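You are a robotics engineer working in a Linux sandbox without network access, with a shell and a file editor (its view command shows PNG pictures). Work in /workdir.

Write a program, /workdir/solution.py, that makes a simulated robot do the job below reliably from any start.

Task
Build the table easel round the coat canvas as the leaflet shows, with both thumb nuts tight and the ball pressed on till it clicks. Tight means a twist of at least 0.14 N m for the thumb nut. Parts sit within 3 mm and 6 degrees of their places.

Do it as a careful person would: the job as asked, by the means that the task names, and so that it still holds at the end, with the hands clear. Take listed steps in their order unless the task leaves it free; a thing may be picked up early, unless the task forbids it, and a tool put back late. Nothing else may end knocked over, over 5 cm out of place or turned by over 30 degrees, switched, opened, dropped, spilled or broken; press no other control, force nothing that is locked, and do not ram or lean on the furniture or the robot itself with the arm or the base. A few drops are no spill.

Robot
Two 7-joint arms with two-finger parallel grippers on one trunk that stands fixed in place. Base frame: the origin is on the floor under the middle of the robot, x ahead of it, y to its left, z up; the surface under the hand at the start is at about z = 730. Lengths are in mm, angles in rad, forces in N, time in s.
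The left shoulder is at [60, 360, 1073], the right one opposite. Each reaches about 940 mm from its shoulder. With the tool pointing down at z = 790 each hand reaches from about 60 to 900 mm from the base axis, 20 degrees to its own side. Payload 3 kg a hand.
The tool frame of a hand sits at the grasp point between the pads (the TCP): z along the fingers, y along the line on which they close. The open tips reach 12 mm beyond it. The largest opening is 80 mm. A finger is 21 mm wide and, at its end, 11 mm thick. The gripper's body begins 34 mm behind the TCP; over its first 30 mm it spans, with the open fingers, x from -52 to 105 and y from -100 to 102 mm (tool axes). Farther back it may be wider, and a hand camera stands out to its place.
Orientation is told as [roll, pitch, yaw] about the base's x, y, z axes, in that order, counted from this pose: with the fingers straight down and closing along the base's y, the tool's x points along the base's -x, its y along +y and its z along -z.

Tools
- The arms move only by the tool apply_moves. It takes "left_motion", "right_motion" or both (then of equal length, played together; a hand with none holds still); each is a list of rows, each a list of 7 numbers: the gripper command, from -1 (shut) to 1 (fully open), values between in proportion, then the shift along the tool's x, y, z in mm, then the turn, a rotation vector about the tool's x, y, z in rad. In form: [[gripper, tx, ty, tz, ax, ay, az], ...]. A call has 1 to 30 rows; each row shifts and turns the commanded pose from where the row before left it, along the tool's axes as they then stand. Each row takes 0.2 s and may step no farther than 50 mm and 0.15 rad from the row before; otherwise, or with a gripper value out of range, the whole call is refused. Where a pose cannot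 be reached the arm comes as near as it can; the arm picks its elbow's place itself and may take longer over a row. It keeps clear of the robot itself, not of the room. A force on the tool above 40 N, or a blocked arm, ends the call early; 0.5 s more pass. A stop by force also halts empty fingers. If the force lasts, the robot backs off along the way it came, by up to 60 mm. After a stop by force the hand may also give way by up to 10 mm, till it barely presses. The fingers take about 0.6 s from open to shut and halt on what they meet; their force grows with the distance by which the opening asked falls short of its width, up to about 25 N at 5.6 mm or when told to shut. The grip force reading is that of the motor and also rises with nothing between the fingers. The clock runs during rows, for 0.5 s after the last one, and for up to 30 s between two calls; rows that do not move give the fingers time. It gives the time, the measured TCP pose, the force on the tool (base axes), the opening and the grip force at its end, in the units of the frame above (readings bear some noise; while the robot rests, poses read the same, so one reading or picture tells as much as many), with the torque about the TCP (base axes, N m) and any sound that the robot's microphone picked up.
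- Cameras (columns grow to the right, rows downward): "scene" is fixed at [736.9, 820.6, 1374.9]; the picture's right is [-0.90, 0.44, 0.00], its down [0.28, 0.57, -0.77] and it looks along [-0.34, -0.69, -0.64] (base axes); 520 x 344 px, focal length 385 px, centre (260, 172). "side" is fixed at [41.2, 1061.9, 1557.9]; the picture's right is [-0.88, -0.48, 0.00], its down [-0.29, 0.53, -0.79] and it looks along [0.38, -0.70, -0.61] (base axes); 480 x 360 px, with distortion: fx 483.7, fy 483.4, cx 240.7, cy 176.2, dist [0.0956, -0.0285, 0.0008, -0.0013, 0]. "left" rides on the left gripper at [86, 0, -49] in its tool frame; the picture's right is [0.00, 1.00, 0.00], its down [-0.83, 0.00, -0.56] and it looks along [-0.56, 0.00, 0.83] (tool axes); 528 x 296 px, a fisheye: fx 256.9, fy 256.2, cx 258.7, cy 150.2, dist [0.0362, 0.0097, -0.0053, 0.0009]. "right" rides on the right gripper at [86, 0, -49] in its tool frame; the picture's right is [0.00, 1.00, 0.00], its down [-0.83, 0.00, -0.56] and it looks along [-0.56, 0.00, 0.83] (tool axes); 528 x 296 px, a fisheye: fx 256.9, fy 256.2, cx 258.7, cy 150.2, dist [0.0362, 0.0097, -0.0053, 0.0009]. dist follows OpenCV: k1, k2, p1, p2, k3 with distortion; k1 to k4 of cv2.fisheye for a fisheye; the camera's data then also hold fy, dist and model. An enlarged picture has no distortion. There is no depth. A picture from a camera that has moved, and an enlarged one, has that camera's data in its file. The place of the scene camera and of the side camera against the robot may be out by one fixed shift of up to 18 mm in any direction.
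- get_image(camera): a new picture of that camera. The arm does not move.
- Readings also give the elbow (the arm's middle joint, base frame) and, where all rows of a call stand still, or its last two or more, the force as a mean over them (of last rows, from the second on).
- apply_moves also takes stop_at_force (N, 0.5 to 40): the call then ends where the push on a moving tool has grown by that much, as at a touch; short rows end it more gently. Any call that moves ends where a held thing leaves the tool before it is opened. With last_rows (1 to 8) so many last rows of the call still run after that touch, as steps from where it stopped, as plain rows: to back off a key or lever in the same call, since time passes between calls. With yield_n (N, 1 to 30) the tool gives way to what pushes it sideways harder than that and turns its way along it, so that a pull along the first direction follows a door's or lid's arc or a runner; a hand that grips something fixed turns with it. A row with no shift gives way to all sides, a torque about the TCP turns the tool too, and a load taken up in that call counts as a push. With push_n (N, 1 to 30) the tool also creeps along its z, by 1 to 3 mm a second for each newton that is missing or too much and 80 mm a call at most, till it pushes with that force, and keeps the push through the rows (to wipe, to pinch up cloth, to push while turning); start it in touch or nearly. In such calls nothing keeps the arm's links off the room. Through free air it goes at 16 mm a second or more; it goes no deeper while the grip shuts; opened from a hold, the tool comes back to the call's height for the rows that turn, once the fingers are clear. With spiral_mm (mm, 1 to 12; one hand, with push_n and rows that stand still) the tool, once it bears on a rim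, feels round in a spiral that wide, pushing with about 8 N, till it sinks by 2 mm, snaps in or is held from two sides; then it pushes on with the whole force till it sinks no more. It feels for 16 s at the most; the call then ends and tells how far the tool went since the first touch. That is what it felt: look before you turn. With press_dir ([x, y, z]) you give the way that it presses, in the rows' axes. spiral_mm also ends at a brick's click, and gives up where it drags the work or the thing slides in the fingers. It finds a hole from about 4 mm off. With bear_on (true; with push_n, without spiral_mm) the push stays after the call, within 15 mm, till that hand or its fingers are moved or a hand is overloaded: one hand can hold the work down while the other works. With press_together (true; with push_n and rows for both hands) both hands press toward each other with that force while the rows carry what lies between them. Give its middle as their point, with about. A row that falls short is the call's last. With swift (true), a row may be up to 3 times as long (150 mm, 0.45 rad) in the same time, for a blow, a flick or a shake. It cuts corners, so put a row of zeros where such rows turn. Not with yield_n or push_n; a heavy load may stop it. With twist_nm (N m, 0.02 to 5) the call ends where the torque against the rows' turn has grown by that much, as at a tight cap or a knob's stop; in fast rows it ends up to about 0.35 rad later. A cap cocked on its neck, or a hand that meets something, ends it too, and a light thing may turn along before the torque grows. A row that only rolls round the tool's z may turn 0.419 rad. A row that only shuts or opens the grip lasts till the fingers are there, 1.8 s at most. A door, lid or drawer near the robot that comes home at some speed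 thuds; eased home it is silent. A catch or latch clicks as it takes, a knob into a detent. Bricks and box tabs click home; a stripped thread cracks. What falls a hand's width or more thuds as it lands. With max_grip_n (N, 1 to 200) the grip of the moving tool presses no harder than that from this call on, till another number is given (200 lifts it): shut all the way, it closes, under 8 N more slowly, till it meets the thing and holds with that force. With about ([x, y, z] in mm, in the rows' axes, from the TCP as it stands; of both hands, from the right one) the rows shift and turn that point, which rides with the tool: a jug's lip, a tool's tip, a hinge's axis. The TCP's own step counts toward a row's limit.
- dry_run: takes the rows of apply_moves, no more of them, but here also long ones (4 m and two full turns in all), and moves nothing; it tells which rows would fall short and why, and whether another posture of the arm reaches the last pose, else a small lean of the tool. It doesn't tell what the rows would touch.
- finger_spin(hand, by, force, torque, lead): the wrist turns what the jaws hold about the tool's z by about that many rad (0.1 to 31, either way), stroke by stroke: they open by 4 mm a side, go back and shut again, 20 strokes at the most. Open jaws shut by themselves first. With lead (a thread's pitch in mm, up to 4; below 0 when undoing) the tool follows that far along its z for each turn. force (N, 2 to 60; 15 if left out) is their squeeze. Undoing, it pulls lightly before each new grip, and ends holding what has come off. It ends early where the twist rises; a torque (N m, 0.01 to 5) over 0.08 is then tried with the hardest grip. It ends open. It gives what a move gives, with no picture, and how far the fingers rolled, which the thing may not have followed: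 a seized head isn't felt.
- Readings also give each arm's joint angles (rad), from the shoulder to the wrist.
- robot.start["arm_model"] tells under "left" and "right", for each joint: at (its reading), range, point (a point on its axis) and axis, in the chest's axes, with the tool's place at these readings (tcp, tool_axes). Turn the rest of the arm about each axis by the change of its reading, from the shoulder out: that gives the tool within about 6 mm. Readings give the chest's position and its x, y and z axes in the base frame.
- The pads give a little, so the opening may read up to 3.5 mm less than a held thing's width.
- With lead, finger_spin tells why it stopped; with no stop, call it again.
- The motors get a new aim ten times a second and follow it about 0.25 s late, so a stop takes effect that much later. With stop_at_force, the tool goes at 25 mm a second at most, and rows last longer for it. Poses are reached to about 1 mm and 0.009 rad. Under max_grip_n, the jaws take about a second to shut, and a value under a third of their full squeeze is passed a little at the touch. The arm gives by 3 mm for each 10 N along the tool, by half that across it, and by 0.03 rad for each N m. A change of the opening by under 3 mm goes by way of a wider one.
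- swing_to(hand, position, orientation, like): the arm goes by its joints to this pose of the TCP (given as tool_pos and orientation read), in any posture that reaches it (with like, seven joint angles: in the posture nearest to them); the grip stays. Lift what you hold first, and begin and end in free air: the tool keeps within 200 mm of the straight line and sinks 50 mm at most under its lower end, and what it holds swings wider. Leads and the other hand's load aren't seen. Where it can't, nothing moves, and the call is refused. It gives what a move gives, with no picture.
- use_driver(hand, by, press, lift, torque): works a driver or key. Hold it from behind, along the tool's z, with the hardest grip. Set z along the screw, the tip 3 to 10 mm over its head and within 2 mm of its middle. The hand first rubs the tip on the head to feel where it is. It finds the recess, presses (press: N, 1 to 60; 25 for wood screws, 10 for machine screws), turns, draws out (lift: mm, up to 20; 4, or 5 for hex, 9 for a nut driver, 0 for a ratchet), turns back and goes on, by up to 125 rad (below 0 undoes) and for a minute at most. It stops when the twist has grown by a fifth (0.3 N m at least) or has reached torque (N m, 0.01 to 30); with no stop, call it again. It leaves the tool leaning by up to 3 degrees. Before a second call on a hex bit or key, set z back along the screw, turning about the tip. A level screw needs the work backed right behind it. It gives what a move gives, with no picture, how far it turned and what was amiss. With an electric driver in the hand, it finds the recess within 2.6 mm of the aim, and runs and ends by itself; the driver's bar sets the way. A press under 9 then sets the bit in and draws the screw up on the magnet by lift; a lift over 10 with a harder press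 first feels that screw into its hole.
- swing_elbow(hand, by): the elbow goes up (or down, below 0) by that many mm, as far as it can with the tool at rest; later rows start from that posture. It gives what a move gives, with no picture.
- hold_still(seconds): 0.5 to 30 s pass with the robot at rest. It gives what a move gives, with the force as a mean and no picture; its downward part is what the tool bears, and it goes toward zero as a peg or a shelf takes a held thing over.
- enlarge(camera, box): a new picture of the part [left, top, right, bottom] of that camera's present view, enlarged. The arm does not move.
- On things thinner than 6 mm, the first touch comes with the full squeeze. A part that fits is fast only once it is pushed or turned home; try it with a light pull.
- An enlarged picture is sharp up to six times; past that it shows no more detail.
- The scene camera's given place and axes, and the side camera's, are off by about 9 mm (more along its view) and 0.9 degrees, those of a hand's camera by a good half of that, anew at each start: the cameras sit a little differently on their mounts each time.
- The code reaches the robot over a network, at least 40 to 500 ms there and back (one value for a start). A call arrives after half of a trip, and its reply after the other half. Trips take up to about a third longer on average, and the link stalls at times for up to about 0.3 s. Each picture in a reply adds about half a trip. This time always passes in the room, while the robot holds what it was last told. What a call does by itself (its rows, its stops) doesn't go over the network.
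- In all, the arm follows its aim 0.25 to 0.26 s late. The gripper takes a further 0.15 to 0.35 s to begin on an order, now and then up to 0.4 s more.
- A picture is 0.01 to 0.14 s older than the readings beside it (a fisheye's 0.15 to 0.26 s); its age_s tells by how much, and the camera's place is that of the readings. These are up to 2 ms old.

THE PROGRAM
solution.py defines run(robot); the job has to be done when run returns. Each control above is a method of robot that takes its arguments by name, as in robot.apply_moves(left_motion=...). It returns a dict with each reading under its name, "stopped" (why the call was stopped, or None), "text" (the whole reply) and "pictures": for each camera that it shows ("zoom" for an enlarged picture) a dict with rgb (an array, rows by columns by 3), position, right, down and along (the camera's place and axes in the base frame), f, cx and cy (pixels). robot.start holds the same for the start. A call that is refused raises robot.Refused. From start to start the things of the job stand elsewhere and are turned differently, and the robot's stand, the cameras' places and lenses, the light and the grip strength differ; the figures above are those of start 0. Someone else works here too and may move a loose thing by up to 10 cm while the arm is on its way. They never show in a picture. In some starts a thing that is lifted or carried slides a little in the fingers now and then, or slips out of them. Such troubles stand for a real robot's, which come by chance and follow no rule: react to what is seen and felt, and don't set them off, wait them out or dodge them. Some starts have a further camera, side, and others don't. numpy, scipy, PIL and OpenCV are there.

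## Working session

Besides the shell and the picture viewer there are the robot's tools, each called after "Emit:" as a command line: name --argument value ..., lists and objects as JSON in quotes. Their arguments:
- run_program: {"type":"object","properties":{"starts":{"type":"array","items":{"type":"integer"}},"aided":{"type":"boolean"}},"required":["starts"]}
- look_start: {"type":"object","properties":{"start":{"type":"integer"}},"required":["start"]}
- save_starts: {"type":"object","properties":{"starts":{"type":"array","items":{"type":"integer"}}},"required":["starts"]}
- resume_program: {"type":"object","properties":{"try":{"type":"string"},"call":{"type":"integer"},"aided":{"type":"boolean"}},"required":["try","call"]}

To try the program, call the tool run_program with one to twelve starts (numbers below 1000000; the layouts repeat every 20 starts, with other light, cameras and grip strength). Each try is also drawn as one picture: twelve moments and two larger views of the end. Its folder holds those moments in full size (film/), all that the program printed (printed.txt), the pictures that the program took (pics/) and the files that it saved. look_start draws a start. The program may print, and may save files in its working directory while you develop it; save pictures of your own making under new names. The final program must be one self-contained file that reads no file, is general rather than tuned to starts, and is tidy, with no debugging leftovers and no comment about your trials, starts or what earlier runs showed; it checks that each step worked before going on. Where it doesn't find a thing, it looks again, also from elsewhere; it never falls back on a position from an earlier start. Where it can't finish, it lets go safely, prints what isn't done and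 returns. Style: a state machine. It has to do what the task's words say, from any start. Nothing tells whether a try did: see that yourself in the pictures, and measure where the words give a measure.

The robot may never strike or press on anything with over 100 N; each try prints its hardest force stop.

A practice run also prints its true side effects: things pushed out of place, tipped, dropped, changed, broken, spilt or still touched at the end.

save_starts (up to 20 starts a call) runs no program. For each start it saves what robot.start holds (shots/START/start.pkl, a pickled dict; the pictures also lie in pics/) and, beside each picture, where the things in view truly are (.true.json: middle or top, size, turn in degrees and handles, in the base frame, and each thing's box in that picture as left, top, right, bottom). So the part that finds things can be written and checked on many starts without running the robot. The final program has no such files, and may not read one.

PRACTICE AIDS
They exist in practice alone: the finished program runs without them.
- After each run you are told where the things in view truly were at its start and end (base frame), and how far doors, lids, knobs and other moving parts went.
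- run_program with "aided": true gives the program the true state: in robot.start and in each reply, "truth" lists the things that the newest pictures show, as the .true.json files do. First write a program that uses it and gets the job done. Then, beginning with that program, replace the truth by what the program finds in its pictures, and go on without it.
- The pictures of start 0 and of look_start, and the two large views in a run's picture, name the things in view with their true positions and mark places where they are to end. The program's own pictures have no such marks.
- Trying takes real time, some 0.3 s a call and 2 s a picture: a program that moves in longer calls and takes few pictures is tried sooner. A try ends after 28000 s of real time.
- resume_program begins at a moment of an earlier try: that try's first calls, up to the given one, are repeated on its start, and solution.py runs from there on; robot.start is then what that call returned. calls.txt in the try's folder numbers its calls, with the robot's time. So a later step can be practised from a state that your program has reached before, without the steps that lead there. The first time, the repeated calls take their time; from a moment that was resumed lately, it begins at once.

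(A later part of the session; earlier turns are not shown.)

```bash
cd /workdir; cat src/j_handling.py; cat src/i_steps.py
```

```text
# ---------------------------------------------------------------------------
# Taking hold, fitting in and letting go
# ---------------------------------------------------------------------------

HOPS = 16                  # how often a part is tried at a hole before it is looked at again
DIP = 3.5                  # a part has found its hole once it is this far in
CANT = 7.0                 # how much higher the second hole of the ledge or the rail is held than the first
GIVE = 0.15                # of the arm, mm for each N across the tool
NOISE = np.repeat([0.85, 0.035], 3)                    # of a change in the force and the torque
FULL_GRIP = 200.0
TIPS = {'drawer': 118.5 * X}                           # the end that goes in first, if not the origin
SHARP = ('ledge', 'clamp')                             # no chamfer leads these onto their posts


def come_up(arm, tool):
    """Bring the open fingers straight up to a pose round a part."""
    if (arm.feel(tool @ frame(-12 * Z), 5) or arm.feel(tool, 5, pace=2.5)) and gap(arm.pose, tool)[0] > 3.5:
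        raise Trouble('the fingers met something on their way')


def shut_on(arm, width, force=FULL_GRIP, slack=0.0):
    arm.set_opening(0, max_grip_n=force)
    if abs(arm.opening + 1 - width + slack / 2) > (3.5 if width > 6 else 2.8) + slack / 2:
        raise Trouble(f'the fingers shut to {arm.opening:.0f} mm on a part that is {width:.0f} mm wide')


def grasp(arm, part, tool, grip):
    come_up(arm, tool)
    shut_on(arm, grip.width, slack=grip.slack)
    note('closed', arm.opening, grip.width, p6(inv(tool) @ arm.pose), arm.force)  # dev
    arm.held, arm.width = part, grip.width - grip.slack
    arm.grasp = grip.pose @ frame(apply(inv(tool), arm.pose[:3, 3]) * (1, 0, 1))


def back_out(world, arm):
    """Draw the hand straight back till it is clear, or as far as the arm reaches."""
    space = Space(world, arm)
    poses = np.array([arm.aim @ frame(-distance * Z) for distance in (20, 40, STROKE, 80, 100, 120, 140)])
    poses = poses[:max(np.cumprod(arm.chain.solve(poses, arm.q)[1] < 5).sum(), 1)]
    arm.move(next((pose for pose in poses[2:] if space.hand(pose, arm.opening) > 15), poses[:3][-1]))


def release(world, arm, opening):
    arm.held = None
    arm.set_opening(opening)
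    note('released', arm.force, arm.opening)  # dev
    back_out(world, arm)


def get_clear(world, arm):
    """Open an idle hand that has shut on something, and take it away from what it is close to."""
    if arm.grip == -1 and arm.opening > 2:
        arm.set_opening(arm.opening + 10)
    space = Space(world, arm)
    if min(space.hand(arm.pose, arm.opening), space.height(arm.pose, arm.opening) - 15) < 12:
        back_out(world, arm)


class Insertion:
    """Feeds a held part into its place with a light touch. Each further attempt searches more widely."""

    def __init__(self, arm, easel, step, attempt):
        self.arm, self.easel, self.step, self.part = arm, easel, step, arm.held
        self.axis, self.entry = unit(step.way[0]), np.linalg.norm(step.way[0])
        self.across = swing(Z, self.axis)[:, :2]
        self.spread = 0.3 + 0.1 * min(attempt, 4)
        self.aside = np.zeros(3)                           # from where the pictures put the hole
        self.point = TIPS.get(step.kind, np.zeros(3))      # the point of the part that is being fed
        self.pivot = None                                  # the hole that is on its upright already
        self.sag = np.eye(4)                               # the steady miss of the arm's smallest moves
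        self.unloaded = None                               # force and torque just before the hole

    def straight(self, distance):
        return self.easel.place(self.step, distance * self.axis)

    def canted(self, name, distance, other):
        """The part with one hole over the named upright at a distance, and the second hole at another."""
        hole = PLACES[name][1, 3] * Y
        over = apply(self.easel.place_on(name, self.step), hole + distance * self.axis)
        cant = turn((distance - other) / (2 * hole[1]) * X)
        return frame(over, self.straight(distance)[:3, :3]) @ cant @ frame(-hole)

    def tool(self, pose):
        yaw = 0 if self.pivot is None else self.aside[0] / (self.pivot - self.point)[1]
        return pose @ frame(self.point + self.aside, rot(yaw * Z)) @ frame(-self.point) @ self.arm.grasp

    def miss(self):
        return self.easel.miss(self.step, self.part, self.point)

    def load(self):
        return np.r_[self.arm.force, self.arm.moment]

    def bearing(self):
        """How surely the point that is being fed bears on something, in units of the readings' noise."""
        back, lever = self.straight(0)[:3, :3] @ self.axis, apply(self.part.pose, self.point) - self.arm.pose[:3, 3]
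        return unit(np.r_[back, np.cross(lever / 1000, back)] / NOISE) @ ((self.load() - self.unloaded) / NOISE)

    def approach(self, way):
        """Go by the way's outer points to just before the hole."""
        for pose in way:
            if self.arm.feel(self.tool(pose), 4, pace=2.5) and self.miss()[0] > self.entry + DIP + 2:
                raise Trouble(f'the {self.step.name} met something on its way in')
            self.arm.trim()
        self.unloaded = self.load()

    def dip(self, pose_at, rim):
        """Ease the part just past the level of the rim; tells whether it met nothing, and else lifts it again."""
        arm, above = self.arm, self.tool(pose_at(rim + 1.5))
        arm.ease(above @ inv(self.sag))
        self.sag, self.unloaded = between(self.sag, inv(arm.aim) @ arm.pose, 0.6), self.load()
        arm.ease(self.tool(pose_at(rim - 2)) @ inv(self.sag))
        note('  dip', self.bearing(), self.miss(), 'aside', self.aside, 'load', self.load() - self.unloaded, 'sag', p6(self.sag))  # dev
        if self.bearing() < 3.2:
            return True
        arm.ease(above @ inv(self.sag))
        return False

    def find_hole(self, pose_at):
        """Try the part at one spot after another, in a widening spiral, till it goes a little way in."""
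        arm, rim, middle = self.arm, self.entry, self.aside
        for hop in range(HOPS):
            self.aside = middle + self.spread * np.sqrt(hop) * self.across @ (np.cos(2.4 * hop), np.sin(2.4 * hop))
            if (hop or self.step.kind in SHARP) and not self.dip(pose_at, rim):
                continue
            stopped = arm.feel(self.tool(pose_at(self.entry - DIP)), FITS[self.step.kind].seek, 0.5)
            note('  caught' if stopped else '  entered', hop, self.miss(), self.bearing())  # dev
            if self.pivot is not None and self.bearing() > 5:
                raise Trouble(f'the {self.step.name} has caught on the second upright')
            if not stopped or self.miss()[0] < self.entry - 1.7:
                return
            rim = self.miss()[0]
            arm.ease(self.tool(pose_at(rim + 1.5)))
        raise Trouble(f'the {self.step.name} does not find its way in')

    def enter(self):
        """Find the way into the hole, or onto one upright and then the other."""
        step, before = self.step, self.entry + DIP
        way = [self.easel.place(step, offset) for offset in step.way[:0:-1]]
        if len(step.on) == 1:
            self.approach([*way, self.straight(before)])
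            self.find_hole(self.straight)
            self.aside = 0.7 * self.miss()[1]
            return
        near, far = sorted(step.on, key=lambda name: abs(PLACES[name][1, 3] - self.arm.grasp[1, 3]))
        for name, pose_at in ((near, lambda distance: self.canted(near, distance, distance + CANT)),
                              (far, lambda distance: self.canted(far, distance, self.entry - DIP))):
            self.point = PLACES[name][1, 3] * Y
            self.approach([*way * (name == near), pose_at(before)])
            self.find_hole(pose_at)
            self.pivot, self.aside = self.point, self.aside / 2
        self.pivot, self.point = None, np.zeros(3)

    def feed(self, goal, pace):
        """Advance till the part is that short of its place; where it binds, it gives way and is tried again."""
        arm, kind = self.arm, self.step.kind
        for _ in range(HOPS // 2):
            stopped, depth = arm.feel(self.tool(self.straight(goal)), FITS[kind].push, pace), self.miss()[0]
            push = self.straight(0)[:3, :3].T @ arm.force
            note('  bound' if stopped else '  fed', self.miss(), 'aside', self.aside, 'F', push, 'M', arm.moment)  # dev
            if not stopped or depth < max(goal, 0) + 1.8:
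                return
            self.aside = self.aside + GIVE * self.across @ self.across.T @ push - 0.4 * X * (kind == 'clamp')
            arm.move(self.tool(self.straight(depth + 1.5)), pace=2)
        raise Trouble(f'the {self.step.name} binds on its way in')

    def drive(self, goal):
        """Go on from just inside the hole; slowly at the end."""
        if self.step.kind == 'clamp':                      # draw the loose mast forward, so the lip clears the canvas
            self.easel.parts['mast'].pose = self.easel.place(NAMED['mast']) @ turn(-DEG * Y)
        for short, pace in ((max(goal, 4), 3 if self.entry > 25 else 1.2), (goal, 0.7)):
            if self.miss()[0] > short + 2.5:
                self.feed(short, pace)

    def press(self):
        """Go on till the part bears with its whole push, wherever that is."""
        self.arm.feel(self.tool(self.straight(-14)), FITS[self.step.kind].push, pace=0.7)
        note('  pressed', self.miss(), self.straight(0)[:3, :3].T @ self.arm.force)  # dev


# ---------------------------------------------------------------------------
# Turning a thumb nut
# ---------------------------------------------------------------------------

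NUT_WIDTH, NUT_LEAD = 23.4, 1.0
NUT_TWIST = 0.21           # N m; a good margin over what counts as tight
NUT_TOUCH = 0.09           # the twist that tells of the seat
LIGHT_GRIP = 10.0          # the fingers slip at this grip before the box would turn


def plan_stroke(world, rig, nut, seat):
    """The best run of tool poses clockwise round a nut, and the option that it begins with.

    The tool leans as far as the arm's reach calls for, and still turns about the thread.
    """
    berth, best = Berth(world, rig, nut, [seat, seat @ frame(2 * Z)], (9,)), (HOPELESS, None, None)
    turns = symmetries('nut')[::-1]
    for arm, lean in itertools.product(rig.arms, np.arange(-32, 33, 8) * DEG):
        height = 3 + FINGER_TIP * np.cos(lean) + FINGER_HALF * abs(np.sin(lean))
        holds = turns @ tool_frame(height * Z, rot(lean * Y) @ -Z, Y)
        costs, postures, _ = berth.strains(arm, holds)
        for i in np.flatnonzero(costs < 5):
            costs[i] += berth.rate(holds[i], NUT_WIDTH)[0] + HOPELESS * (berth.space.links(postures[i], arm) < 20)
        for first, count in itertools.product(range(len(turns)), range(4, 14)):
            run = np.arange(first, first + count) % len(turns)
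            cost = costs[run].max() + 10 / count + 2 * abs(lean)
            if cost < best[0] and np.abs(np.diff(postures[run], axis=0)).max() < 0.7:
                rises = NUT_LEAD / len(turns) * np.arange(count)[::-1]
                stroke = [seat @ frame(rise * Z) @ hold for rise, hold in zip(rises, holds[run])]
                best = cost, stroke, Option(cost, arm, None, stroke[0], NUT_WIDTH + 9, posture=postures[first])
    if not best[1]:
        raise Trouble('the fingers cannot get at the thumb nut')
    return best[1:]


def turn_once(arm, stroke, pace, grip, twist):
    """Grip a nut, turn it along some poses, and come back open; tells whether a twist ended the turn."""
    opening = 40 * (arm.grip + 1)
    shut_on(arm, NUT_WIDTH, grip)
    before = arm.force, arm.moment  # dev
    stopped = arm.follow(stroke[1:], pace, twist_nm=twist)
    note('  stroke', stopped, gap(stroke[0], arm.pose), 'F', before[0], arm.force, 'M', before[1], arm.moment, arm.opening)  # dev
    arm.set_opening(opening)
    arm.move(*stroke[np.argmin([gap(pose, arm.pose)[1] for pose in stroke])::-1], pace=18)
    if stopped and 'twist' not in stopped and 'torque' not in stopped:
        raise Trouble(f'the turn of the thumb nut was stopped: {stopped}')
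    return bool(stopped)


def screw_down(arm, stroke, height):
    """Turn a nut, that is about that high over its seat, down its thread; tells whether it got tight."""
    for _ in range(int((height + 2) / NUT_LEAD * 24 / (len(stroke) - 1)) + 1):
        if turn_once(arm, stroke, 18, LIGHT_GRIP, NUT_TOUCH):
            if any(turn_once(arm, stroke[:4], 3.8, FULL_GRIP, NUT_TWIST) for _ in range(3)):
                return True
    return False


def unscrew(arm, stroke, turns):
    arm.move(*stroke, pace=18)
    for _ in range(int(turns * 24 / (len(stroke) - 1)) + 1):
        turn_once(arm, stroke[::-1], 10, FULL_GRIP, 2 * NUT_TWIST)
    arm.move(*stroke[::-1], pace=18)
# ---------------------------------------------------------------------------
# The leaflet's steps, and the easel as it grows
# ---------------------------------------------------------------------------

SOCKET_DEPTH, MAST_DEPTH = 19.4, 13.0
LEDGE_LEVEL = PEG_HOLE + 6.35
RAIL_TOP = SHOULDER + 18
CANVAS_HEAD = 100 * Z      # where the canvas meets the head rail
HOVER = 16.0               # how far from its hole a part waits while it is lined up


def on_easel(x, y, z, R=None):
    """A pose in the box's axes; x, y and z count along the leaning easel, from between the uprights' feet."""
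    return SOCKETS @ frame((x, y, z - SOCKET_DEPTH), R)


# place: the part's pose in the box's axes; on: the earlier steps' parts that it fits to;
# way: its offsets from that place, in its own axes, from where it enters outward.
Step = namedtuple('Step', 'name kind place on way')
SIDE_Y = {'right': -POST_Y, 'left': POST_Y}
UPRIGHTS = ['right upright', 'left upright']
STEPS = [
    *[Step(f'{side} upright', 'upright', on_easel(0, y, 0), ['box'], [SOCKET_DEPTH * Z])
      for side, y in SIDE_Y.items()],
    *[Step(f'{side} peg', 'peg', on_easel(PEG_PIN - 7, y, PEG_HOLE, swing(Z, -X)), [f'{side} upright'], [PEG_PIN * Z])
      for side, y in SIDE_Y.items()],
    Step('ledge', 'ledge', on_easel(0, 0, LEDGE_LEVEL), UPRIGHTS,
         [(SHOULDER - LEDGE_LEVEL) * Z, (STUD_TOP - LEDGE_LEVEL) * Z]),
    Step('head rail', 'rail', on_easel(0, 0, SHOULDER), UPRIGHTS, [(STUD_TOP - SHOULDER) * Z]),
    *[Step(f'{side} thumb nut', 'nut', on_easel(0, y, RAIL_TOP), [f'{side} upright'], [(STUD_TOP - RAIL_TOP) * Z])
      for side, y in SIDE_Y.items()],
    Step('mast', 'mast', on_easel(0, 0, RAIL_TOP - MAST_DEPTH), ['head rail'], [MAST_DEPTH * Z]),
    Step('canvas', 'canvas', on_easel(-22, 0, LEDGE_LEVEL + 12.6), ['ledge'], [4.5 * Z, 10.5 * Z, 10.5 * Z - 8 * X]),
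    Step('clamp', 'clamp', on_easel(0, 0, LEDGE_LEVEL + 162), ['mast'], [27 * Z, 37 * Z]),
    Step('ball', 'ball', on_easel(0, 0, RAIL_TOP - MAST_DEPTH + 88), ['mast'], [10 * Z]),
    Step('drawer', 'drawer', frame((-77.5, 0, SLOT_Z[0] + 0.5)), ['box'], [-118.5 * X]),
    Step('pot', 'pot', frame((*RING, DECK)), ['box'], [6.5 * Z]),
    Step('brush', 'brush', frame((CLIP_X, 24.4, DECK + 13)), ['box'], [8 * Z])]
NAMED = {step.name: step for step in STEPS}
PLACES = {'box': np.eye(4), **{step.name: step.place for step in STEPS}}

# seek: the push (N) that tells of a rim; push: the one that takes the part home (harder level pushes
# would slide the box); let_go: how far short of its place the hand may leave it;
# play: how far it may be off its place once it is in, along and about its axes.
Fit = namedtuple('Fit', 'seek push let_go play')
FITS = {'upright': Fit(6, 8, (0,), (0.4, 0.4, 0.3, 0.015, 0.025, 0.025)),
        'peg': Fit(3, 3.5, (0, 4, 8), (0.4, 0.4, 1.5, 0.04, 0.04, 0.1)),
        'ledge': Fit(2.5, 5, (53, 58, 70), (0.5, 0.5, 0.7, 0.02, 0.05, 0.03)),
        'rail': Fit(3, 5, (0,), (0.7, 0.7, 0.4, 0.02, 0.02, 0.04)),
        'nut': Fit(4, 4, (4.5,), (0.3, 0.3, 0.7, 0.02, 0.02, 0.1)),
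        'mast': Fit(5, 7, (0,), (0.5, 0.5, 0.4, 0.04, 0.06, 0.04)),
        'canvas': Fit(3, 4, (0,), (1.5, 2.5, 0.5, 0.01, 0.06, 0.02)),
        'clamp': Fit(4, 4, (0,), (0.5, 0.5, 1.5, 0.04, 0.06, 0.05)),
        'ball': Fit(5, 30, (0,), (0.3, 0.3, 0.7, 0.03, 0.03, 0.1)),
        'drawer': Fit(2.5, 3.5, (62, 75), (1.0, 0.7, 0.4, 0.01, 0.01, 0.01)),
        'pot': Fit(4, 4, (0,), (0.4, 0.4, 0.3, 0.01, 0.01, 0.1)),
        'brush': Fit(3, 3, (0, 2, 4, 6), (0.7, 2.0, 0.7, 0.01, 0.1, 0.02))}


def offsets_in(step):
    """A part's offsets from its place: where the hand may let it go, and on out to where it waits."""
    offsets = [short * unit(step.way[0]) for short in FITS[step.kind].let_go]
    stops = [offsets[-1], *step.way]
    stops.append(stops[-1] + HOVER * unit(stops[-1] - stops[-2]))
    for a, b in zip(stops, stops[1:]):
        offsets += list(np.linspace(a, b, int(np.linalg.norm(b - a) / 18) + 2)[1:])
    return offsets


class Easel:
    """The box and the parts that are built on it, by the names of their steps."""

    def __init__(self, world, box):
        self.world, self.box, self.parts = world, box, {'box': box}
        self.lost = False

    def place_on(self, name, step):
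        return self.parts[name].pose @ inv(PLACES[name]) @ step.place

    def place(self, step, offset=(0, 0, 0)):
        """A part's pose at an offset from its place, going by how the parts that carry it really stand."""
        if step.kind == 'canvas':                          # it leans toward the head rail, however the ledge droops
            foot, head = self.place_on('ledge', step), apply(self.place_on('head rail', step), CANVAS_HEAD)
            return tool_frame(foot[:3, 3], head - foot[:3, 3], foot[:3, 1]) @ frame(offset)
        poses = [self.place_on(name, step) @ frame(offset) for name in step.on]
        if len(poses) == 1:
            return poses[0]
        right, left = (apply(pose, y * Y) for pose, y in zip(poses, SIDE_Y.values()))
        return tool_frame((right + left) / 2, poses[0][:3, 2] + poses[1][:3, 2], left - right)

    def miss(self, step, part, point=np.zeros(3)):
        """How far a point of a part is short of its place along the way in, and its offset across that way."""
        axis = unit(step.way[0])
        offset = apply(inv(self.place(step)) @ part.pose, point) - point
        return offset @ axis, offset - (offset @ axis) * axis

    def shortfall(self, step, part):
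        """How far a part is from being home. The canvas is also short of it while it stands too steep."""
        depth, aside = self.miss(step, part, CANVAS_HEAD * (step.kind == 'canvas'))
        return max(depth, -aside[0]) if step.kind == 'canvas' else depth

    def berth(self, world, rig, step, part):
        """Where a step's part is built in."""
        return Berth(world, rig, part, [self.place(step, offset) for offset in offsets_in(step)], (10, 6),
                     len(FITS[step.kind].let_go), watched=True)

    def shuts_in(self, rig, part):
        """Whether the box or the easel will be in the way of taking a loose part up, by the time of its turn."""
        turn_of_part = max((i for i, step in enumerate(STEPS) if step.kind == part.kind), default=0)
        now, then = (self.world.without(*self.world.loose()) for _ in range(2))
        then.things += [Thing(step.kind, self.box.pose @ step.place) for step in STEPS[:turn_of_part]]
        later = awkwardness(then, rig, part)
        return later > 3 and later > min(awkwardness(now, rig, part) + 2, HOPELESS - 1)

    def ties(self, step, part, slack=0.0):
        """What binds a part to those that carry it, if it may be short of its place by about slack."""
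        play = FITS[step.kind].play + np.r_[slack * np.abs(unit(step.way[0])), 0, 0, 0]
        short = self.miss(step, part)[0] * unit(step.way[0]) * (slack > 0)
        joints = [y * Y for y in SIDE_Y.values()] if len(step.on) > 1 else [0 * Y]
        return [Tie(part, self.parts[name], inv(PLACES[name]) @ step.place @ frame(short),
                    certainty(play, part, part.pose @ frame(joint))) for name, joint in zip(step.on, joints)]

    def move_to(self, pose):
        self.lost, change = False, pose @ inv(self.box.pose)
        for part in self.parts.values():
            part.pose = change @ part.pose

    def follow_box(self, views):
        """The box can slide: move it, with all that is on it, to where the pictures show it."""
        box, others = self.box, self.world.screens(self.box)
        starts = [shifted(box.pose, offset) for offset in (0 * X, 6 * X, -6 * X, 6 * Y, -6 * Y)]
        pose, share = best_fit(box.shape, starts, views, others, (4, 4, 0.05, 1e-4, 1e-4, 0.03), 0.08)
        count = agreement(box.shape, pose, views, others)[1]
        note('box', p6(inv(box.pose) @ pose), share, count)  # dev
        if count > 80 and share > 0.45 and (np.array(gap(pose, box.pose)) > (2.0, 0.015)).any():
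            self.move_to(pose)
        if count > 200 and share < 0.35:
            self.lost = True
            raise Trouble('the box is no longer where it was')

    def measure(self, views, more=()):
        """Renew the poses of all that is built, and of the things in further ties, from the same pictures."""
        ties = [Tie(self.box, None, self.box.pose, certainty((1, 1, 0.05, 1e-4, 1e-4, 0.008))), *more]
        tied = [None, *(tie.thing for tie in more)]
        ties += [tie for step in STEPS if self.parts.get(step.name) not in tied
                 for tie in self.ties(step, self.parts[step.name])]
        adjust(ties, views, (4, 3, 2, 1.5, 1, 0.7), self.world.standing())
        note('easel', p6(self.box.pose), [p6(inv(v.given @ v.camera.offset) @ v.pose)[:3] for v in views])  # dev

    def doubtful(self, views, least):
        """The names of the built parts of whose edges the views bear out less than that share."""
        seen = {name: agreement(part.shape, part.pose, views, self.world.screens(part), 0.7)
                for name, part in self.parts.items() if part is not self.box}
        note('shares', ' '.join(f'{name[:7]}:{share:.2f}/{count}' for name, (share, count) in seen.items() if count > 20 and share < 0.7))  # dev
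        return [name for name, (share, count) in seen.items() if count >= 40 and share < least]

    def carries_others(self, name):
        return any(name in step.on for step in STEPS if step.name in self.parts)
```

```bash
cd /workdir; cat src/d_arms.py; cat src/e_world.py
```

```text
# ---------------------------------------------------------------------------
# The arms: their reach, their outline, and their commands
# ---------------------------------------------------------------------------

SIDES = ('left', 'right')
TOOL_DOWN = np.diag([-1.0, 1.0, -1.0])
MOUNT = frame((86.2, 0, -48.6), tool_frame((0, 0, 0), (-0.5636, 0, 0.8260), (-0.8260, 0, -0.5636))[:3, :3])
LENS = (257.0, np.array([258.7, 150.2]), np.array([528, 296]))    # focal length, centre, size
FINGER_TIP, FINGER_HALF = 12.0, 10.5


class Trouble(Exception):
    """A step did not work out."""


class Refusal(Trouble):
    """The robot would not carry out a command."""


@functools.lru_cache(maxsize=None)
def hand_boxes(opening):
    """The hand as boxes in tool axes: middles and half sizes. The first eight are the fingers."""
    spans = [((-FINGER_HALF, FINGER_HALF), sorted((side * opening / 2, side * (opening / 2 + thickness))), z)
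             for side in (-1, 1)
             for thickness, z in ((12.5, (5, FINGER_TIP)), (16.5, (-4, 5)), (20.5, (-14, -4)), (26, (-36, -14)))]
    spans += [((-32, 30.5), (-101, 102), (-112, -34)), ((-44, 44), (-92, 92), (-152, -110)),     # body and wrist
              ((-52, -30), (-18, 18), (-83, -45)), ((-39, -30), (-27, 27), (-83, -45))]
    spans += [(x, (-half, half), z) for x, half, z in (                                           # the camera
        ((30, 40), 6, (-100, -70)), ((30, 45), 11, (-112, -81)), ((40, 62), 6, (-93, -76)), ((62, 80), 11, (-88, -68)),
        ((84, 97), 14, (-84, -50)), ((73, 103), 14, (-82, -59)), ((74, 109), 14, (-76, -67)))]
    spans = np.array(spans, float)
    return spans.mean(2), (spans[..., 1] - spans[..., 0]) / 2


def box_corners(middles, halves):
    signs = np.array(list(itertools.product((-1, 1), repeat=3)))
    return middles[:, None] + signs * halves[:, None]


def box_distance(points, middles, halves):
    """Each point's distance from the nearest of the boxes; below 0 inside."""
    points, middles, halves = (np.asarray(a.T, np.float32, 'C') for a in (points, middles, halves))
    out = np.abs(points[:, None] - middles[..., None]) - halves[..., None]
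    return (np.sqrt((np.maximum(out, 0) ** 2).sum(0)) + np.minimum(out.max(0), 0)).min(0)


@functools.lru_cache(maxsize=None)
def hand_shape(opening):
    shape = Shape()
    for corners in box_corners(*hand_boxes(opening)):
        shape.solid(corners)
    return shape.done(spacing=7.0)


@functools.lru_cache(maxsize=None)
def finger_shape(opening):
    """The fingers, a little enlarged, as they screen the hand's own camera."""
    shape = Shape()
    middles, halves = hand_boxes(opening)
    for corners in box_corners(middles[:8], halves[:8] + (0, 1, 0)):
        shape.solid(corners)
    return shape.done(spacing=30.0)


class Chain:
    """One arm's joints, for many postures at a time."""

    def __init__(self, model, chest):
        self.at = np.array(model['at'])
        self.low, self.high = np.array(model['range']).T
        self.middle = (self.low + self.high) / 2
        self.points = apply(chest, model['point'])
        self.axes = unit(model['axis']) @ chest[:3, :3].T
        self.tool = chest @ frame(model['tcp'], np.array(model['tool_axes']).T)
        self.skews = np.array([np.cross(np.eye(3), a) for a in self.axes])

    def forward(self, q):
        """Tool poses, and the points and axes of the joints."""
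        q = np.atleast_2d(q) - self.at
        R, t = np.tile(np.eye(3), (len(q), 1, 1)), np.zeros((len(q), 3))
        points, axes = [], []
        for angle, point, axis, K in zip(q.T, self.points, self.axes, self.skews):
            points.append(R @ point + t)
            axes.append(R @ axis)
            R = R @ (np.eye(3) + np.sin(angle)[:, None, None] * K
                     + (1 - np.cos(angle))[:, None, None] * (K @ K))
            t = points[-1] - R @ point
        T = np.tile(np.eye(4), (len(q), 1, 1))
        T[:, :3, :3], T[:, :3, 3] = R @ self.tool[:3, :3], R @ self.tool[:3, 3] + t
        return T, np.stack(points, 1), np.stack(axes, 1)

    def _guess(self, targets):
        """An elbow-up posture that faces each target, with the hand rolled to suit."""
        q = np.tile([0, 0.1, 0, 1.9, 0, 1.1, -0.8], (len(targets), 1))
        out = targets[:, :3, 3] - 200 * targets[:, :3, 2] - self.points[0]
        q[:, 0] = np.arctan2(out[:, 1], out[:, 0]) * np.sign(self.axes[0, 2])
        T, _, axes = self.forward(q)
        D = T[:, :3, :3].transpose(0, 2, 1) @ targets[:, :3, :3]
        roll = np.arctan2(D[:, 1, 0] - D[:, 0, 1], D[:, 0, 0] + D[:, 1, 1])
        q[:, 6] += roll * np.sign((axes[:, 6] * T[:, :3, 2]).sum(1))
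        q[:, 6] -= 2 * np.pi * np.round((q[:, 6] - self.middle[6]) / (2 * np.pi))
        return q

    def solve(self, targets, start=None):
        """Joint angles for the poses, and how much strain each means (inf: out of reach)."""
        targets = np.reshape(targets, (-1, 4, 4))
        q = self._guess(targets) if start is None else np.array(np.broadcast_to(start, (len(targets), 7)))
        half, size, busy = self.high - self.middle - 0.03, np.ones(len(q)), np.arange(len(q))
        for i in range(40):
            now = np.clip(q[busy], self.middle - half, self.middle + half)
            T, points, axes = self.forward(now)
            error = np.hstack([(targets[busy, :3, 3] - T[:, :3, 3]) / 300, Rotation.from_matrix(
                targets[busy, :3, :3] @ T[:, :3, :3].transpose(0, 2, 1)).as_rotvec()])
            q[busy], size[busy] = now, np.linalg.norm(error, axis=1)
            outward = (now - self.middle) / half
            J = np.concatenate([np.cross(axes, T[:, None, :3, 3] - points) / 300, axes], 2)
            pull = -(0.15 * now * [0, 0, 1, 0, 0.15, 0, 0] + 0.3 * outward ** 15) * (i < 28)
            wanted = error / np.maximum(1, size[busy] / 0.4)[:, None] - np.einsum('nji,nj->ni', J, pull)
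            free = J * (1.02 - outward ** 24)[..., None]            # a joint near its end is spared
            damped = free.transpose(0, 2, 1) @ J + 0.002 * np.eye(6)
            going = (i < 39) & ((i < 16) | (size[busy] > 5e-4))
            q[busy[going]] += (pull + (free @ np.linalg.solve(damped, wanted[..., None]))[..., 0])[going]
            busy = busy[going]
            if not len(busy):
                break
        room = np.minimum(q - self.low, self.high - q)
        strain = ((np.maximum(0, 1 - room / 0.35) ** 2).sum(1) * 3 + 0.25 * q[:, 2] ** 2 + 0.08 * q[:, 4] ** 2
                  + 6 * np.maximum(0, 0.95 - q[:, 3]) ** 2 + 40 * np.maximum(0, 0.75 - q[:, 3]) ** 2
                  + 2 * np.maximum(0, 0.35 - q[:, 5]) ** 2)
        return q, np.where(size < 2e-3, strain, np.inf)

    def pieces(self, q):
        """The arm up to the hand as rods: their ends and radii."""
        T, points, _ = self.forward(q)
        shoulder, bend, elbow, wrist, last = points[0, [1, 2, 3, 4, 6]]
        back = T[0, :3, 2]
        return [(shoulder, bend, 75), (elbow, wrist, 62), (wrist, last - 112 * back, 52),
                (last - 112 * back, last - 45 * back, 47)]

    def links(self, q):
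        """Balls that cover those rods: middles and radii."""
        pieces = list(zip(self.pieces(q), (5, 10, 4, 4)))
        return (np.vstack([np.linspace(a, b, n) for (a, b, _), n in pieces]),
                np.concatenate([np.full(n, r) for (_, _, r), n in pieces]))


class Arm:
    """One arm with its gripper and camera."""

    def __init__(self, rig, side):
        self.rig, self.side = rig, side
        self.outward = Y if side == 'left' else -Y
        self.chain = Chain(rig.start['arm_model'][side],
                           frame(rig.start['chest position'], np.array(rig.start['chest axes']).T))
        self.camera = Camera()
        self.held, self.grasp = None, None    # the part in the fingers, and the tool's pose in its axes
        self.width = 0.0                      # of the part, where it is held
        self.snags = []                       # tool poses that have led to trouble in the present step
        self.read(rig.start)
        self.aim = self.pose                  # the commanded pose
        self.grip = 1.0

    def read(self, reply):
        R = Rotation.from_euler('xyz', reply[self.side + '_orientation']).as_matrix() @ TOOL_DOWN
        self.pose = frame(reply[self.side + '_tool_pos'], R)
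        self.q = np.array(reply[self.side + '_joint angles'])
        self.force, self.moment = np.array(reply[self.side + '_ft_force']), np.array(reply[self.side + '_moment'])
        self.opening = reply[self.side + '_opening']
        if self.held:
            self.held.pose = self.pose @ inv(self.grasp)

    def rows(self, poses, pace):
        rows, last = [], self.aim
        for pose in poses:
            distance, angle = gap(last, pose)
            n, first = int(np.ceil(max(distance / pace, angle / min(0.008 * pace, 0.14), 1e-6))), last
            for i in range(n):
                following = between(first, pose, (i + 1) / n)
                step, last = inv(last) @ following, following
                rows.append([self.grip, *map(float, step[:3, 3]), *map(float, rotvec(step))])
        return rows

    def send(self, rows, **options):
        """Play rows, and keep track of the commanded pose."""
        reply = self.rig.call('apply_moves', **{self.side + '_motion': rows}, **options)
        start, stopped = self.aim, reply['stopped']
        for row in rows:
            self.aim = self.aim @ frame(row[1:4], rot(row[4:]))
        if stopped and "row's line" in stopped:
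            line, gone = (np.r_[T[:3, 3], 200 * rotvec(T)] for T in (inv(start) @ self.aim, inv(start) @ self.pose))
            self.aim = between(start, self.aim, gone @ line / (line @ line + 1e-9))
        elif stopped:
            self.aim = self.pose
        self.check_hold()
        return reply

    def follow(self, poses, pace, **options):
        """Play poses one after the other; gives why the arm stopped early, or None."""
        rows = self.rows(poses, pace)
        for i in range(0, len(rows), 30):
            stopped = self.send(rows[i:i + 30], **options)['stopped']
            if stopped:
                return stopped
        return None

    def move(self, *poses, pace=8.0):
        """Go along straight lines through free air."""
        stopped = self.follow(poses, pace)
        distance, angle = gap(self.pose, self.aim)
        if stopped or distance > 8 or angle > 0.05:
            self.aim = self.pose
            raise (Trouble if stopped else Refusal)(f'the {self.side} arm did not get there: {stopped or "it fell short"}')

    def feel(self, pose, force, pace=5.0):
        """Go slowly and straight to a pose; tells whether a push of that force ended it first."""
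        return bool(self.follow([pose], pace, stop_at_force=force))

    def trim(self):
        """Take some of the miss of a free move for a lasting one, which the next moves make up for."""
        self.aim = between(self.aim, self.pose, 0.35)

    def swing(self, pose, posture):
        """Go through free air by the joints, so that the elbow ends where it is meant to."""
        angles = Rotation.from_matrix(pose[:3, :3] @ TOOL_DOWN).as_euler('xyz')
        reply = self.rig.call('swing_to', hand=self.side, position=pose[:3, 3].tolist(),
                              orientation=angles.tolist(), like=posture.tolist())
        self.aim = pose
        if reply['stopped'] or gap(self.pose, pose)[0] > 6:
            self.aim = self.pose
            self.check_hold()
            raise Trouble(f'the {self.side} arm was stopped: {reply["stopped"]}')
        self.check_hold()

    def ease(self, pose):
        """Make a very small move by the joints, which ends truer than one by rows."""
        try:
            self.swing(pose, self.q)
        except Refusal:
            self.move(pose, pace=2)

    def check_hold(self):
        if self.held and self.opening < max(self.width - 7, 1):
            kind, self.held = self.held.kind, None
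            raise Trouble(f'the {kind} slipped out of the fingers')

    def set_opening(self, width, **options):
        self.grip = float(np.clip(width / 40 - 1, -1, 1))
        self.send([[self.grip, 0, 0, 0, 0, 0, 0]], **options)

    def outline(self):
        """The hand and the arm, as they screen the other hand's camera."""
        rods, ball = Shape(), unit([v for v in itertools.product((-1, 0, 1), repeat=3) if any(v)])
        for a, b, radius in self.chain.pieces(self.q):
            rods.solid(np.vstack([a + radius * ball, b + radius * ball]))
        return [(hand_shape(round(self.opening)), self.pose), (rods.done(300.0), np.eye(4))]

    def picture(self, point, size):
        """An enlarged picture of about size mm round a point."""
        self.rig.come_to_rest()
        focal, centre, frame_size = LENS
        q = apply(inv(self.pose @ MOUNT @ self.camera.offset), point)
        off = max(np.hypot(q[0], q[1]), 1e-6)
        angle = np.arctan2(off, q[2])
        middle = centre + focal * angle * (1 + 0.036 * angle ** 2) * q[:2] / off
        half = float(np.clip(focal * np.arctan(size / 2 / np.linalg.norm(q)), 30, 147))
        middle = np.clip(middle, half, frame_size - half)
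        box = [int(v) for v in (*(middle - half), *(middle + half))]
        picture = self.rig.robot.enlarge(camera=self.side, box=box)['pictures']['zoom']
        view = View(picture, self.camera)
        self.pose = view.given @ inv(MOUNT)
        if self.held:
            self.held.pose = self.pose @ inv(self.grasp)
        view.screens = [(finger_shape(round(self.opening)), self.pose), *self.rig.other(self).outline()]
        return view


class Rig:
    """Both arms, kept up to date with each reply of the robot."""

    def __init__(self, robot):
        self.robot, self.start = robot, robot.start
        self.arms = [Arm(self, side) for side in SIDES]
        self.resting = True
        self.clicked = False                  # a click has been heard since this was last cleared

    def other(self, arm):
        return self.arms[arm is self.arms[0]]

    def call(self, tool, **arguments):
        try:
            reply = getattr(self.robot, tool)(**arguments)
        except self.robot.Refused as refusal:
            raise Refusal(f'{tool} was refused: {refusal}') from None
        for arm in self.arms:
            arm.read(reply)
        self.resting = tool == 'hold_still'
        self.clicked |= any(line.startswith('heard') and ('click' in line or 'snap' in line)
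                            for line in reply['text'].splitlines())
        return reply

    def come_to_rest(self):
        """Pictures are older than their readings, so the arms must have stood for a moment."""
        if not self.resting:
            self.call('hold_still', seconds=0.6)
# ---------------------------------------------------------------------------
# What stands where, and how an arm gets about between it
# ---------------------------------------------------------------------------

TABLE_HEIGHT = 730.0
FAR = 40.0                 # clearances are not told apart beyond this
ALOOF = 80.0               # the further room that an arm is left for fine work
HAND_BALLS = [(0, -60, -75), (0, 60, -75), (70, 0, -70), (0, 0, -25)]


class Thing:
    """Something in the room, with its best known pose."""

    def __init__(self, kind, pose):
        self.kind, self.pose = kind, pose
        self.built_in = kind in ('mat', 'room', 'leaflet', 'box')

    @property
    def shape(self):
        return SHAPES[self.kind]

    @property
    def centre(self):
        return apply(self.pose, self.shape.centre)


class World:
    """The table with all that has been found on it."""

    def __init__(self, things=(), mat=None):
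        self.things, self.mat = list(things), mat

    def without(self, *things):
        return World([thing for thing in self.things if thing not in things], self.mat)

    def floor(self, points):
        """The height of the mat or the table under the points."""
        points = np.asarray(points, float)
        if not self.mat:
            return np.full(points.shape[:-1], TABLE_HEIGHT + MAT_THICKNESS)
        off_mat = (np.abs(apply(inv(self.mat.pose), points)[..., :2]) > MAT_HALF).any(-1)
        return self.mat.pose[2, 3] - MAT_THICKNESS * off_mat

    def lift(self, shape, pose):
        """How high a thing is over the mat or the table."""
        points = apply(pose, shape.cloud)
        return (points[:, 2] - self.floor(points)).min()

    def stood(self, pose):
        """The nearest pose that is upright, with its origin on the mat or the table."""
        return shifted(level(pose), (self.floor(pose[:3, 3]) - pose[2, 3]) * Z)

    def on_table(self, points):
        local = apply(inv(self.mat.pose), points)[..., :2]
        return ((local > TABLE[0] + 2) & (local < TABLE[1] - 2)).all(-1)

    def add(self, kind, pose):
        self.things.append(Thing(kind, pose))
        return self.things[-1]

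    def loose(self):
        return [thing for thing in self.things if not thing.built_in]

    def solids(self, *but):
        return [(thing.shape, thing.pose) for thing in self.things if thing not in but]

    def standing(self):
        return [thing for thing in self.things if thing.kind not in ('mat', 'room')]

    def screens(self, *but):
        """The solids that hide or explain parts of a picture."""
        return [(thing.shape, thing.pose) for thing in self.standing() if thing not in but]


class Space:
    """What one arm has to keep clear of: the things and the other arm.

    The other arm's links are left a wide berth, as the robot demands, and so is its hand at any poses ahead of it:
    close by, its moves are less true.
    """

    def __init__(self, world, arm, but=(), ahead=(), alone=False, around=None):
        self.world, self.arm = world, arm
        other = arm.rig.other(arm)
        solids = world.solids(arm.held, *but)
        self.balls, self.radii = np.zeros((0, 3)), np.zeros(0)
        if not alone:
            solids += [(hand_shape(round(other.opening)), pose) for pose in (other.pose, *ahead)]
            postures = [other.q, *(other.chain.solve(np.array(ahead), other.q)[0] if ahead else ())]
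            balls = [*map(other.chain.links, postures), *[(apply(T, HAND_BALLS), np.full(4, 50.0)) for T in ahead]]
            self.balls, self.radii = map(np.concatenate, zip(*balls))
            self.radii = self.radii + ALOOF
        self.cloud = np.vstack([np.zeros((1, 3))] + [apply(T, shape.cloud) for shape, T in solids])
        self.tree = cKDTree(self.cloud, balanced_tree=False)
        if around:
            self.cloud = self.cloud[np.linalg.norm(self.cloud - around[0], axis=1) < around[1]]

    def height(self, poses, opening):
        """How far the hand's lowest point is over the table, for one pose or many."""
        corners = box_corners(*hand_boxes(round(opening))).reshape(-1, 3)
        corners = corners @ np.swapaxes(poses[..., :3, :3], -1, -2) + poses[..., None, :3, 3]
        return (corners[..., 2] - self.world.floor(corners)).min(-1)

    def hand(self, pose, opening, far=FAR):
        """The hand's distance from all but the table."""
        boxes, back = hand_boxes(round(opening)), inv(pose)
        x, y, z = near = (back[:3, :3] @ self.cloud.T + back[:3, 3:]).astype(np.float32)
        slab = (np.abs(x) < 44 + far) & (np.abs(y) < 102 + far) | (np.abs(x - 29) < 81 + far) & (np.abs(y) < 18 + far)
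        fingers = (np.abs(x) < FINGER_HALF + far) & (np.abs(y) < opening / 2 + 25 + far) & (z < FINGER_TIP + far)
        near = near[:, (z > -152 - far) & (slab & (z < far - 35) | fingers)]
        return min(box_distance(near.T, *boxes).min(initial=far),
                   (box_distance(apply(back, self.balls), *boxes) - self.radii).min(initial=far))

    def load(self, shape, pose):
        """A carried part's distance from other things, and its height over the table."""
        points = apply(pose, shape.cloud[::1 + len(shape.cloud) // 250])
        distance = min(self.tree.query(points, distance_upper_bound=FAR)[0].min(), FAR)
        return distance, (points[:, 2] - self.world.floor(points)).min()

    def links(self, q, arm):
        """An arm's distance from everything."""
        balls, radii = arm.chain.links(q)
        apart = np.linalg.norm(balls[:, None] - self.balls, axis=2) - radii[:, None] - self.radii
        return min((self.tree.query(balls, distance_upper_bound=120)[0] - radii).min(), apart.min(initial=FAR),
                   (balls[:, 2] - radii - self.world.floor(balls)).min())

    def room(self, pose, q):
        """Distance from things and height over the table, of the arm as it is loaded now."""
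        arm = self.arm
        room = np.array([min(self.hand(pose, arm.opening), self.links(q, arm)), self.height(pose, arm.opening)])
        if arm.held:
            room = np.minimum(room, self.load(arm.held.shape, pose @ inv(arm.grasp)))
        return room


def joint_path(arm, postures):
    """Tool poses and postures, close together, along straight moves of the joints."""
    chain, steps = arm.chain, [postures[0]]
    for a, b in zip(postures, postures[1:]):
        probe = chain.forward(np.linspace(a, b, 9))[0]
        size = max(max(d / 38, angle / 0.125) for d, angle in map(gap, probe, probe[1:]))
        steps += list(np.linspace(a, b, int(8 * size) + 2)[1:])
    return chain.forward(np.array(steps))[0], steps


def legs(arm, a, b):
    """Postures from a on to b, between which the tool's way is nearly straight."""
    points = arm.chain.forward(np.linspace(a, b, 9))[0][:, :3, 3]
    bulge = np.linalg.norm(points - np.linspace(points[0], points[-1], 9), axis=1).max()
    if bulge < 110 and points[:, 2].min() > points[[0, -1], 2].min() - 25 and np.abs(b - a).max() < 1.9:
        return [b]
    return legs(arm, a, (a + b) / 2) + legs(arm, (a + b) / 2, b)


def routes(arm, goal):
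    """Lists of poses to go by on the way to goal, the plainest first."""
    start, shoulder = arm.pose, arm.chain.points[1]
    yield []

    def raised(pose, height, inward=0.0):
        offset = inward * unit((shoulder - pose[:3, 3]) * (1, 1, 0))
        return shifted(pose, offset + max(height - pose[2, 3], 0) * Z)

    low, high = sorted((start[2, 3], goal[2, 3]))
    heights = sorted({high, high + 50, *(h for h in (900, 980, 1060, 1130, 1200) if h > high + 80)})
    for height in heights:
        yield [raised(start, height), raised(goal, height)]
        for inward in (90, 200):
            yield [raised(start, height, inward), raised(goal, height, inward)]
    for height, back in itertools.product(heights[1:], (60, 130)):
        out, into = start @ frame(-back * Z), goal @ frame(-back * Z)
        yield [out, raised(out, height, back), raised(into, height, back), into]
    rest = rest_pose(arm)
    for lift in (0, 60, 140):
        yield [shifted(start, lift * Z), rest, shifted(goal, lift * Z)]


def rest_pose(arm):
    return frame((340, 0, TABLE_HEIGHT + 420) + 450 * arm.outward, TOOL_DOWN)


def grow_way(arm, first, last, clear):
    """A clear way between two postures, from two trees of moves that grow toward each other; or None."""
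    rng, chain = np.random.default_rng(len(arm.snags)), arm.chain
    ends = chain.forward(np.array([first, last]))[0]
    poses = [shifted(between(*ends, rng.uniform()), rng.normal((-50, 0, 130), 120))
             @ turn(rng.normal(0, (0.25, 0.25, 0.7))) for _ in range(250)]
    samples, strains = chain.solve(np.array(poses))
    trees = [[[first]], [[last]]]                      # each holds the ways from its root

    def reach(tree, target):
        way = min(tree, key=lambda way: np.linalg.norm((way[-1] - target) * (2, 2, 1.5, 1.5, 0.7, 0.7, 0.5)))
        poses, steps = joint_path(arm, [way[-1], target])
        passed = list(itertools.takewhile(lambda step: clear(*step), zip(poses[1:], steps[1:])))
        if passed:
            tree.append([*way, passed[-1][1]])
        return tree[-1] if passed else way

    for i, sample in enumerate(samples[strains < 3]):
        one = reach(trees[i % 2], sample)
        other = reach(trees[1 - i % 2], one[-1])
        if np.allclose(one[-1], other[-1]):
            return (one + other[-2::-1])[::1 if i % 2 == 0 else -1]
    return None


def plan_travel(world, arm, goal, like=None, hard=False):
    """The postures to go by on a clear way to goal, or None. If hard, a winding way will do."""
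    space = Space(world, arm)
    (last,), (strain,) = arm.chain.solve(goal, like)
    if np.isinf(strain):
        return None
    ends = [(pose, space.room(pose, q)) for pose, q in ((arm.pose, arm.q), (goal, last))]

    def clear(pose, q, wanted=(14, 45)):
        for end, room in ends:
            wanted = np.minimum(wanted, room - 2 + 0.2 * max(gap(end, pose)[0] - 20, 0))
        return (space.room(pose, q) >= wanted).all()

    def open_way(postures, wanted=(14, 45)):
        poses, steps = joint_path(arm, postures)
        return all(clear(poses[i], steps[i], wanted) for i in np.argsort(np.arange(len(poses)) % 4, kind='stable'))

    def plain_ways():
        for route in routes(arm, goal):
            starts = [arm.q if 2 * i < len(route) else last for i in range(len(route))]
            postures, strains = arm.chain.solve(np.array(route), np.array(starts)) if route else ((), [0])
            if max(strains) < strain + 3:
                yield [arm.q, *postures, last]

    way = next((way for wanted in ((30, 65), (14, 45)) for way in plain_ways() if open_way(way, wanted)), None)
    if not way and hard:
        way = grow_way(arm, arm.q, last, clear)
        for i in reversed(range(1, len(way or ()) - 1)):
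            if open_way([way[i - 1], way[i + 1]]):
                del way[i]
    return way and [q for a, b in zip(way, way[1:]) for q in legs(arm, a, b)]


def take_leg(arm, pose, posture, halvings=2):
    """Go by the joints to a posture; a leg that the robot refuses is taken in halves."""
    try:
        arm.swing(pose, posture)
    except Refusal:
        if halvings:
            middle = (arm.q + posture) / 2
            take_leg(arm, arm.chain.forward(middle)[0][0], middle, halvings - 1)
            take_leg(arm, pose, posture, halvings - 1)
        elif np.abs(posture - arm.q).max() < 0.5:
            arm.move(*joint_path(arm, [arm.q, posture])[0][1:-1], pose, pace=12)
        else:
            raise


def travel(world, arm, goal, like=None, way=None):
    """Take the hand to a pose through free air, in a posture near to like if that is given."""
    distance, angle = gap(arm.pose, goal)
    if distance < 2 and angle < 0.015:
        return
    way = way or plan_travel(world, arm, goal, like, hard=True)
    if not way:
        raise Trouble(f'the {arm.side} arm finds no clear way')
    for posture in way[:-1]:
        if np.abs(posture - arm.q).max() > 0.05:
            take_leg(arm, arm.chain.forward(posture)[0][0], posture)
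    take_leg(arm, goal, way[-1])


def try_travel(world, arm, goal, like=None):
    """Tells whether there was a plain way to a pose, and the robot took it."""
    way = plan_travel(world, arm, goal, like)
    try:
        if way:
            travel(world, arm, goal, way=way)
    except Refusal:
        return False
    return bool(way)


def park(world, arm):
    travel(world, arm, rest_pose(arm))


@functools.lru_cache(maxsize=None)
def view_stations(elevations):
    """Camera poses at unit distance that look at the origin."""
    stations = []
    for elevation, azimuth, roll in itertools.product(elevations, range(0, 360, 24), (-35, 0, 35)):
        a, e = azimuth * DEG, elevation * DEG
        along = np.array([np.cos(a) * np.cos(e), np.sin(a) * np.cos(e), -np.sin(e)])
        aside = np.clip((elevation - 56) * 0.4, -5, 12) * DEG
        stations.append(tool_frame(-along, along, Z) @ turn(roll * DEG * Z) @ turn(-aside * X))
    return np.array(stations)


def go_and_see(world, arm, points, distance, dislike, but=(), ahead=(), elevations=(84, 68, 54, 41, 29)):
    """Take the hand's camera to where it sees the points well; tells whether it got there.

    dislike gives a cost for each direction from the points to the camera.
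    """
    middle, stations = points.mean(0), view_stations(elevations)
    space, screens = Space(world, arm, ahead=ahead), [*world.solids(*but), *arm.rig.other(arm).outline()]
    good = []
    for stretch in (1.0, 1.4, 1.9, 2.5):
        if len(good) > 3 and 1.2 * (stretch - 1) > sorted(good, key=lambda entry: entry[0])[1][0] - 0.2:
            break
        cameras = stations.copy()
        cameras[:, :3, 3] = middle + distance * stretch * stations[:, :3, 3]
        poses = cameras @ inv(MOUNT @ arm.camera.offset)
        postures, strains = arm.chain.solve(poses)
        costs = strains + dislike(stations[:, :3, 3]) + 1.2 * (stretch - 1) + 0.12 * np.abs(postures - arm.q).max(1)
        for i in np.argsort(costs):
            if np.isinf(costs[i]) or (len(good) > 5 and costs[i] > sorted(cost for cost, _ in good)[3]):
                break
            if (space.room(poses[i], postures[i]) > (28, 55)).all():
                good.append((costs[i] + 6 * screened(cameras[i, :3, 3], points, screens).mean(), poses[i]))
    return any(try_travel(world, arm, pose) for _, pose in sorted(good, key=lambda entry: entry[0])[:10])
```

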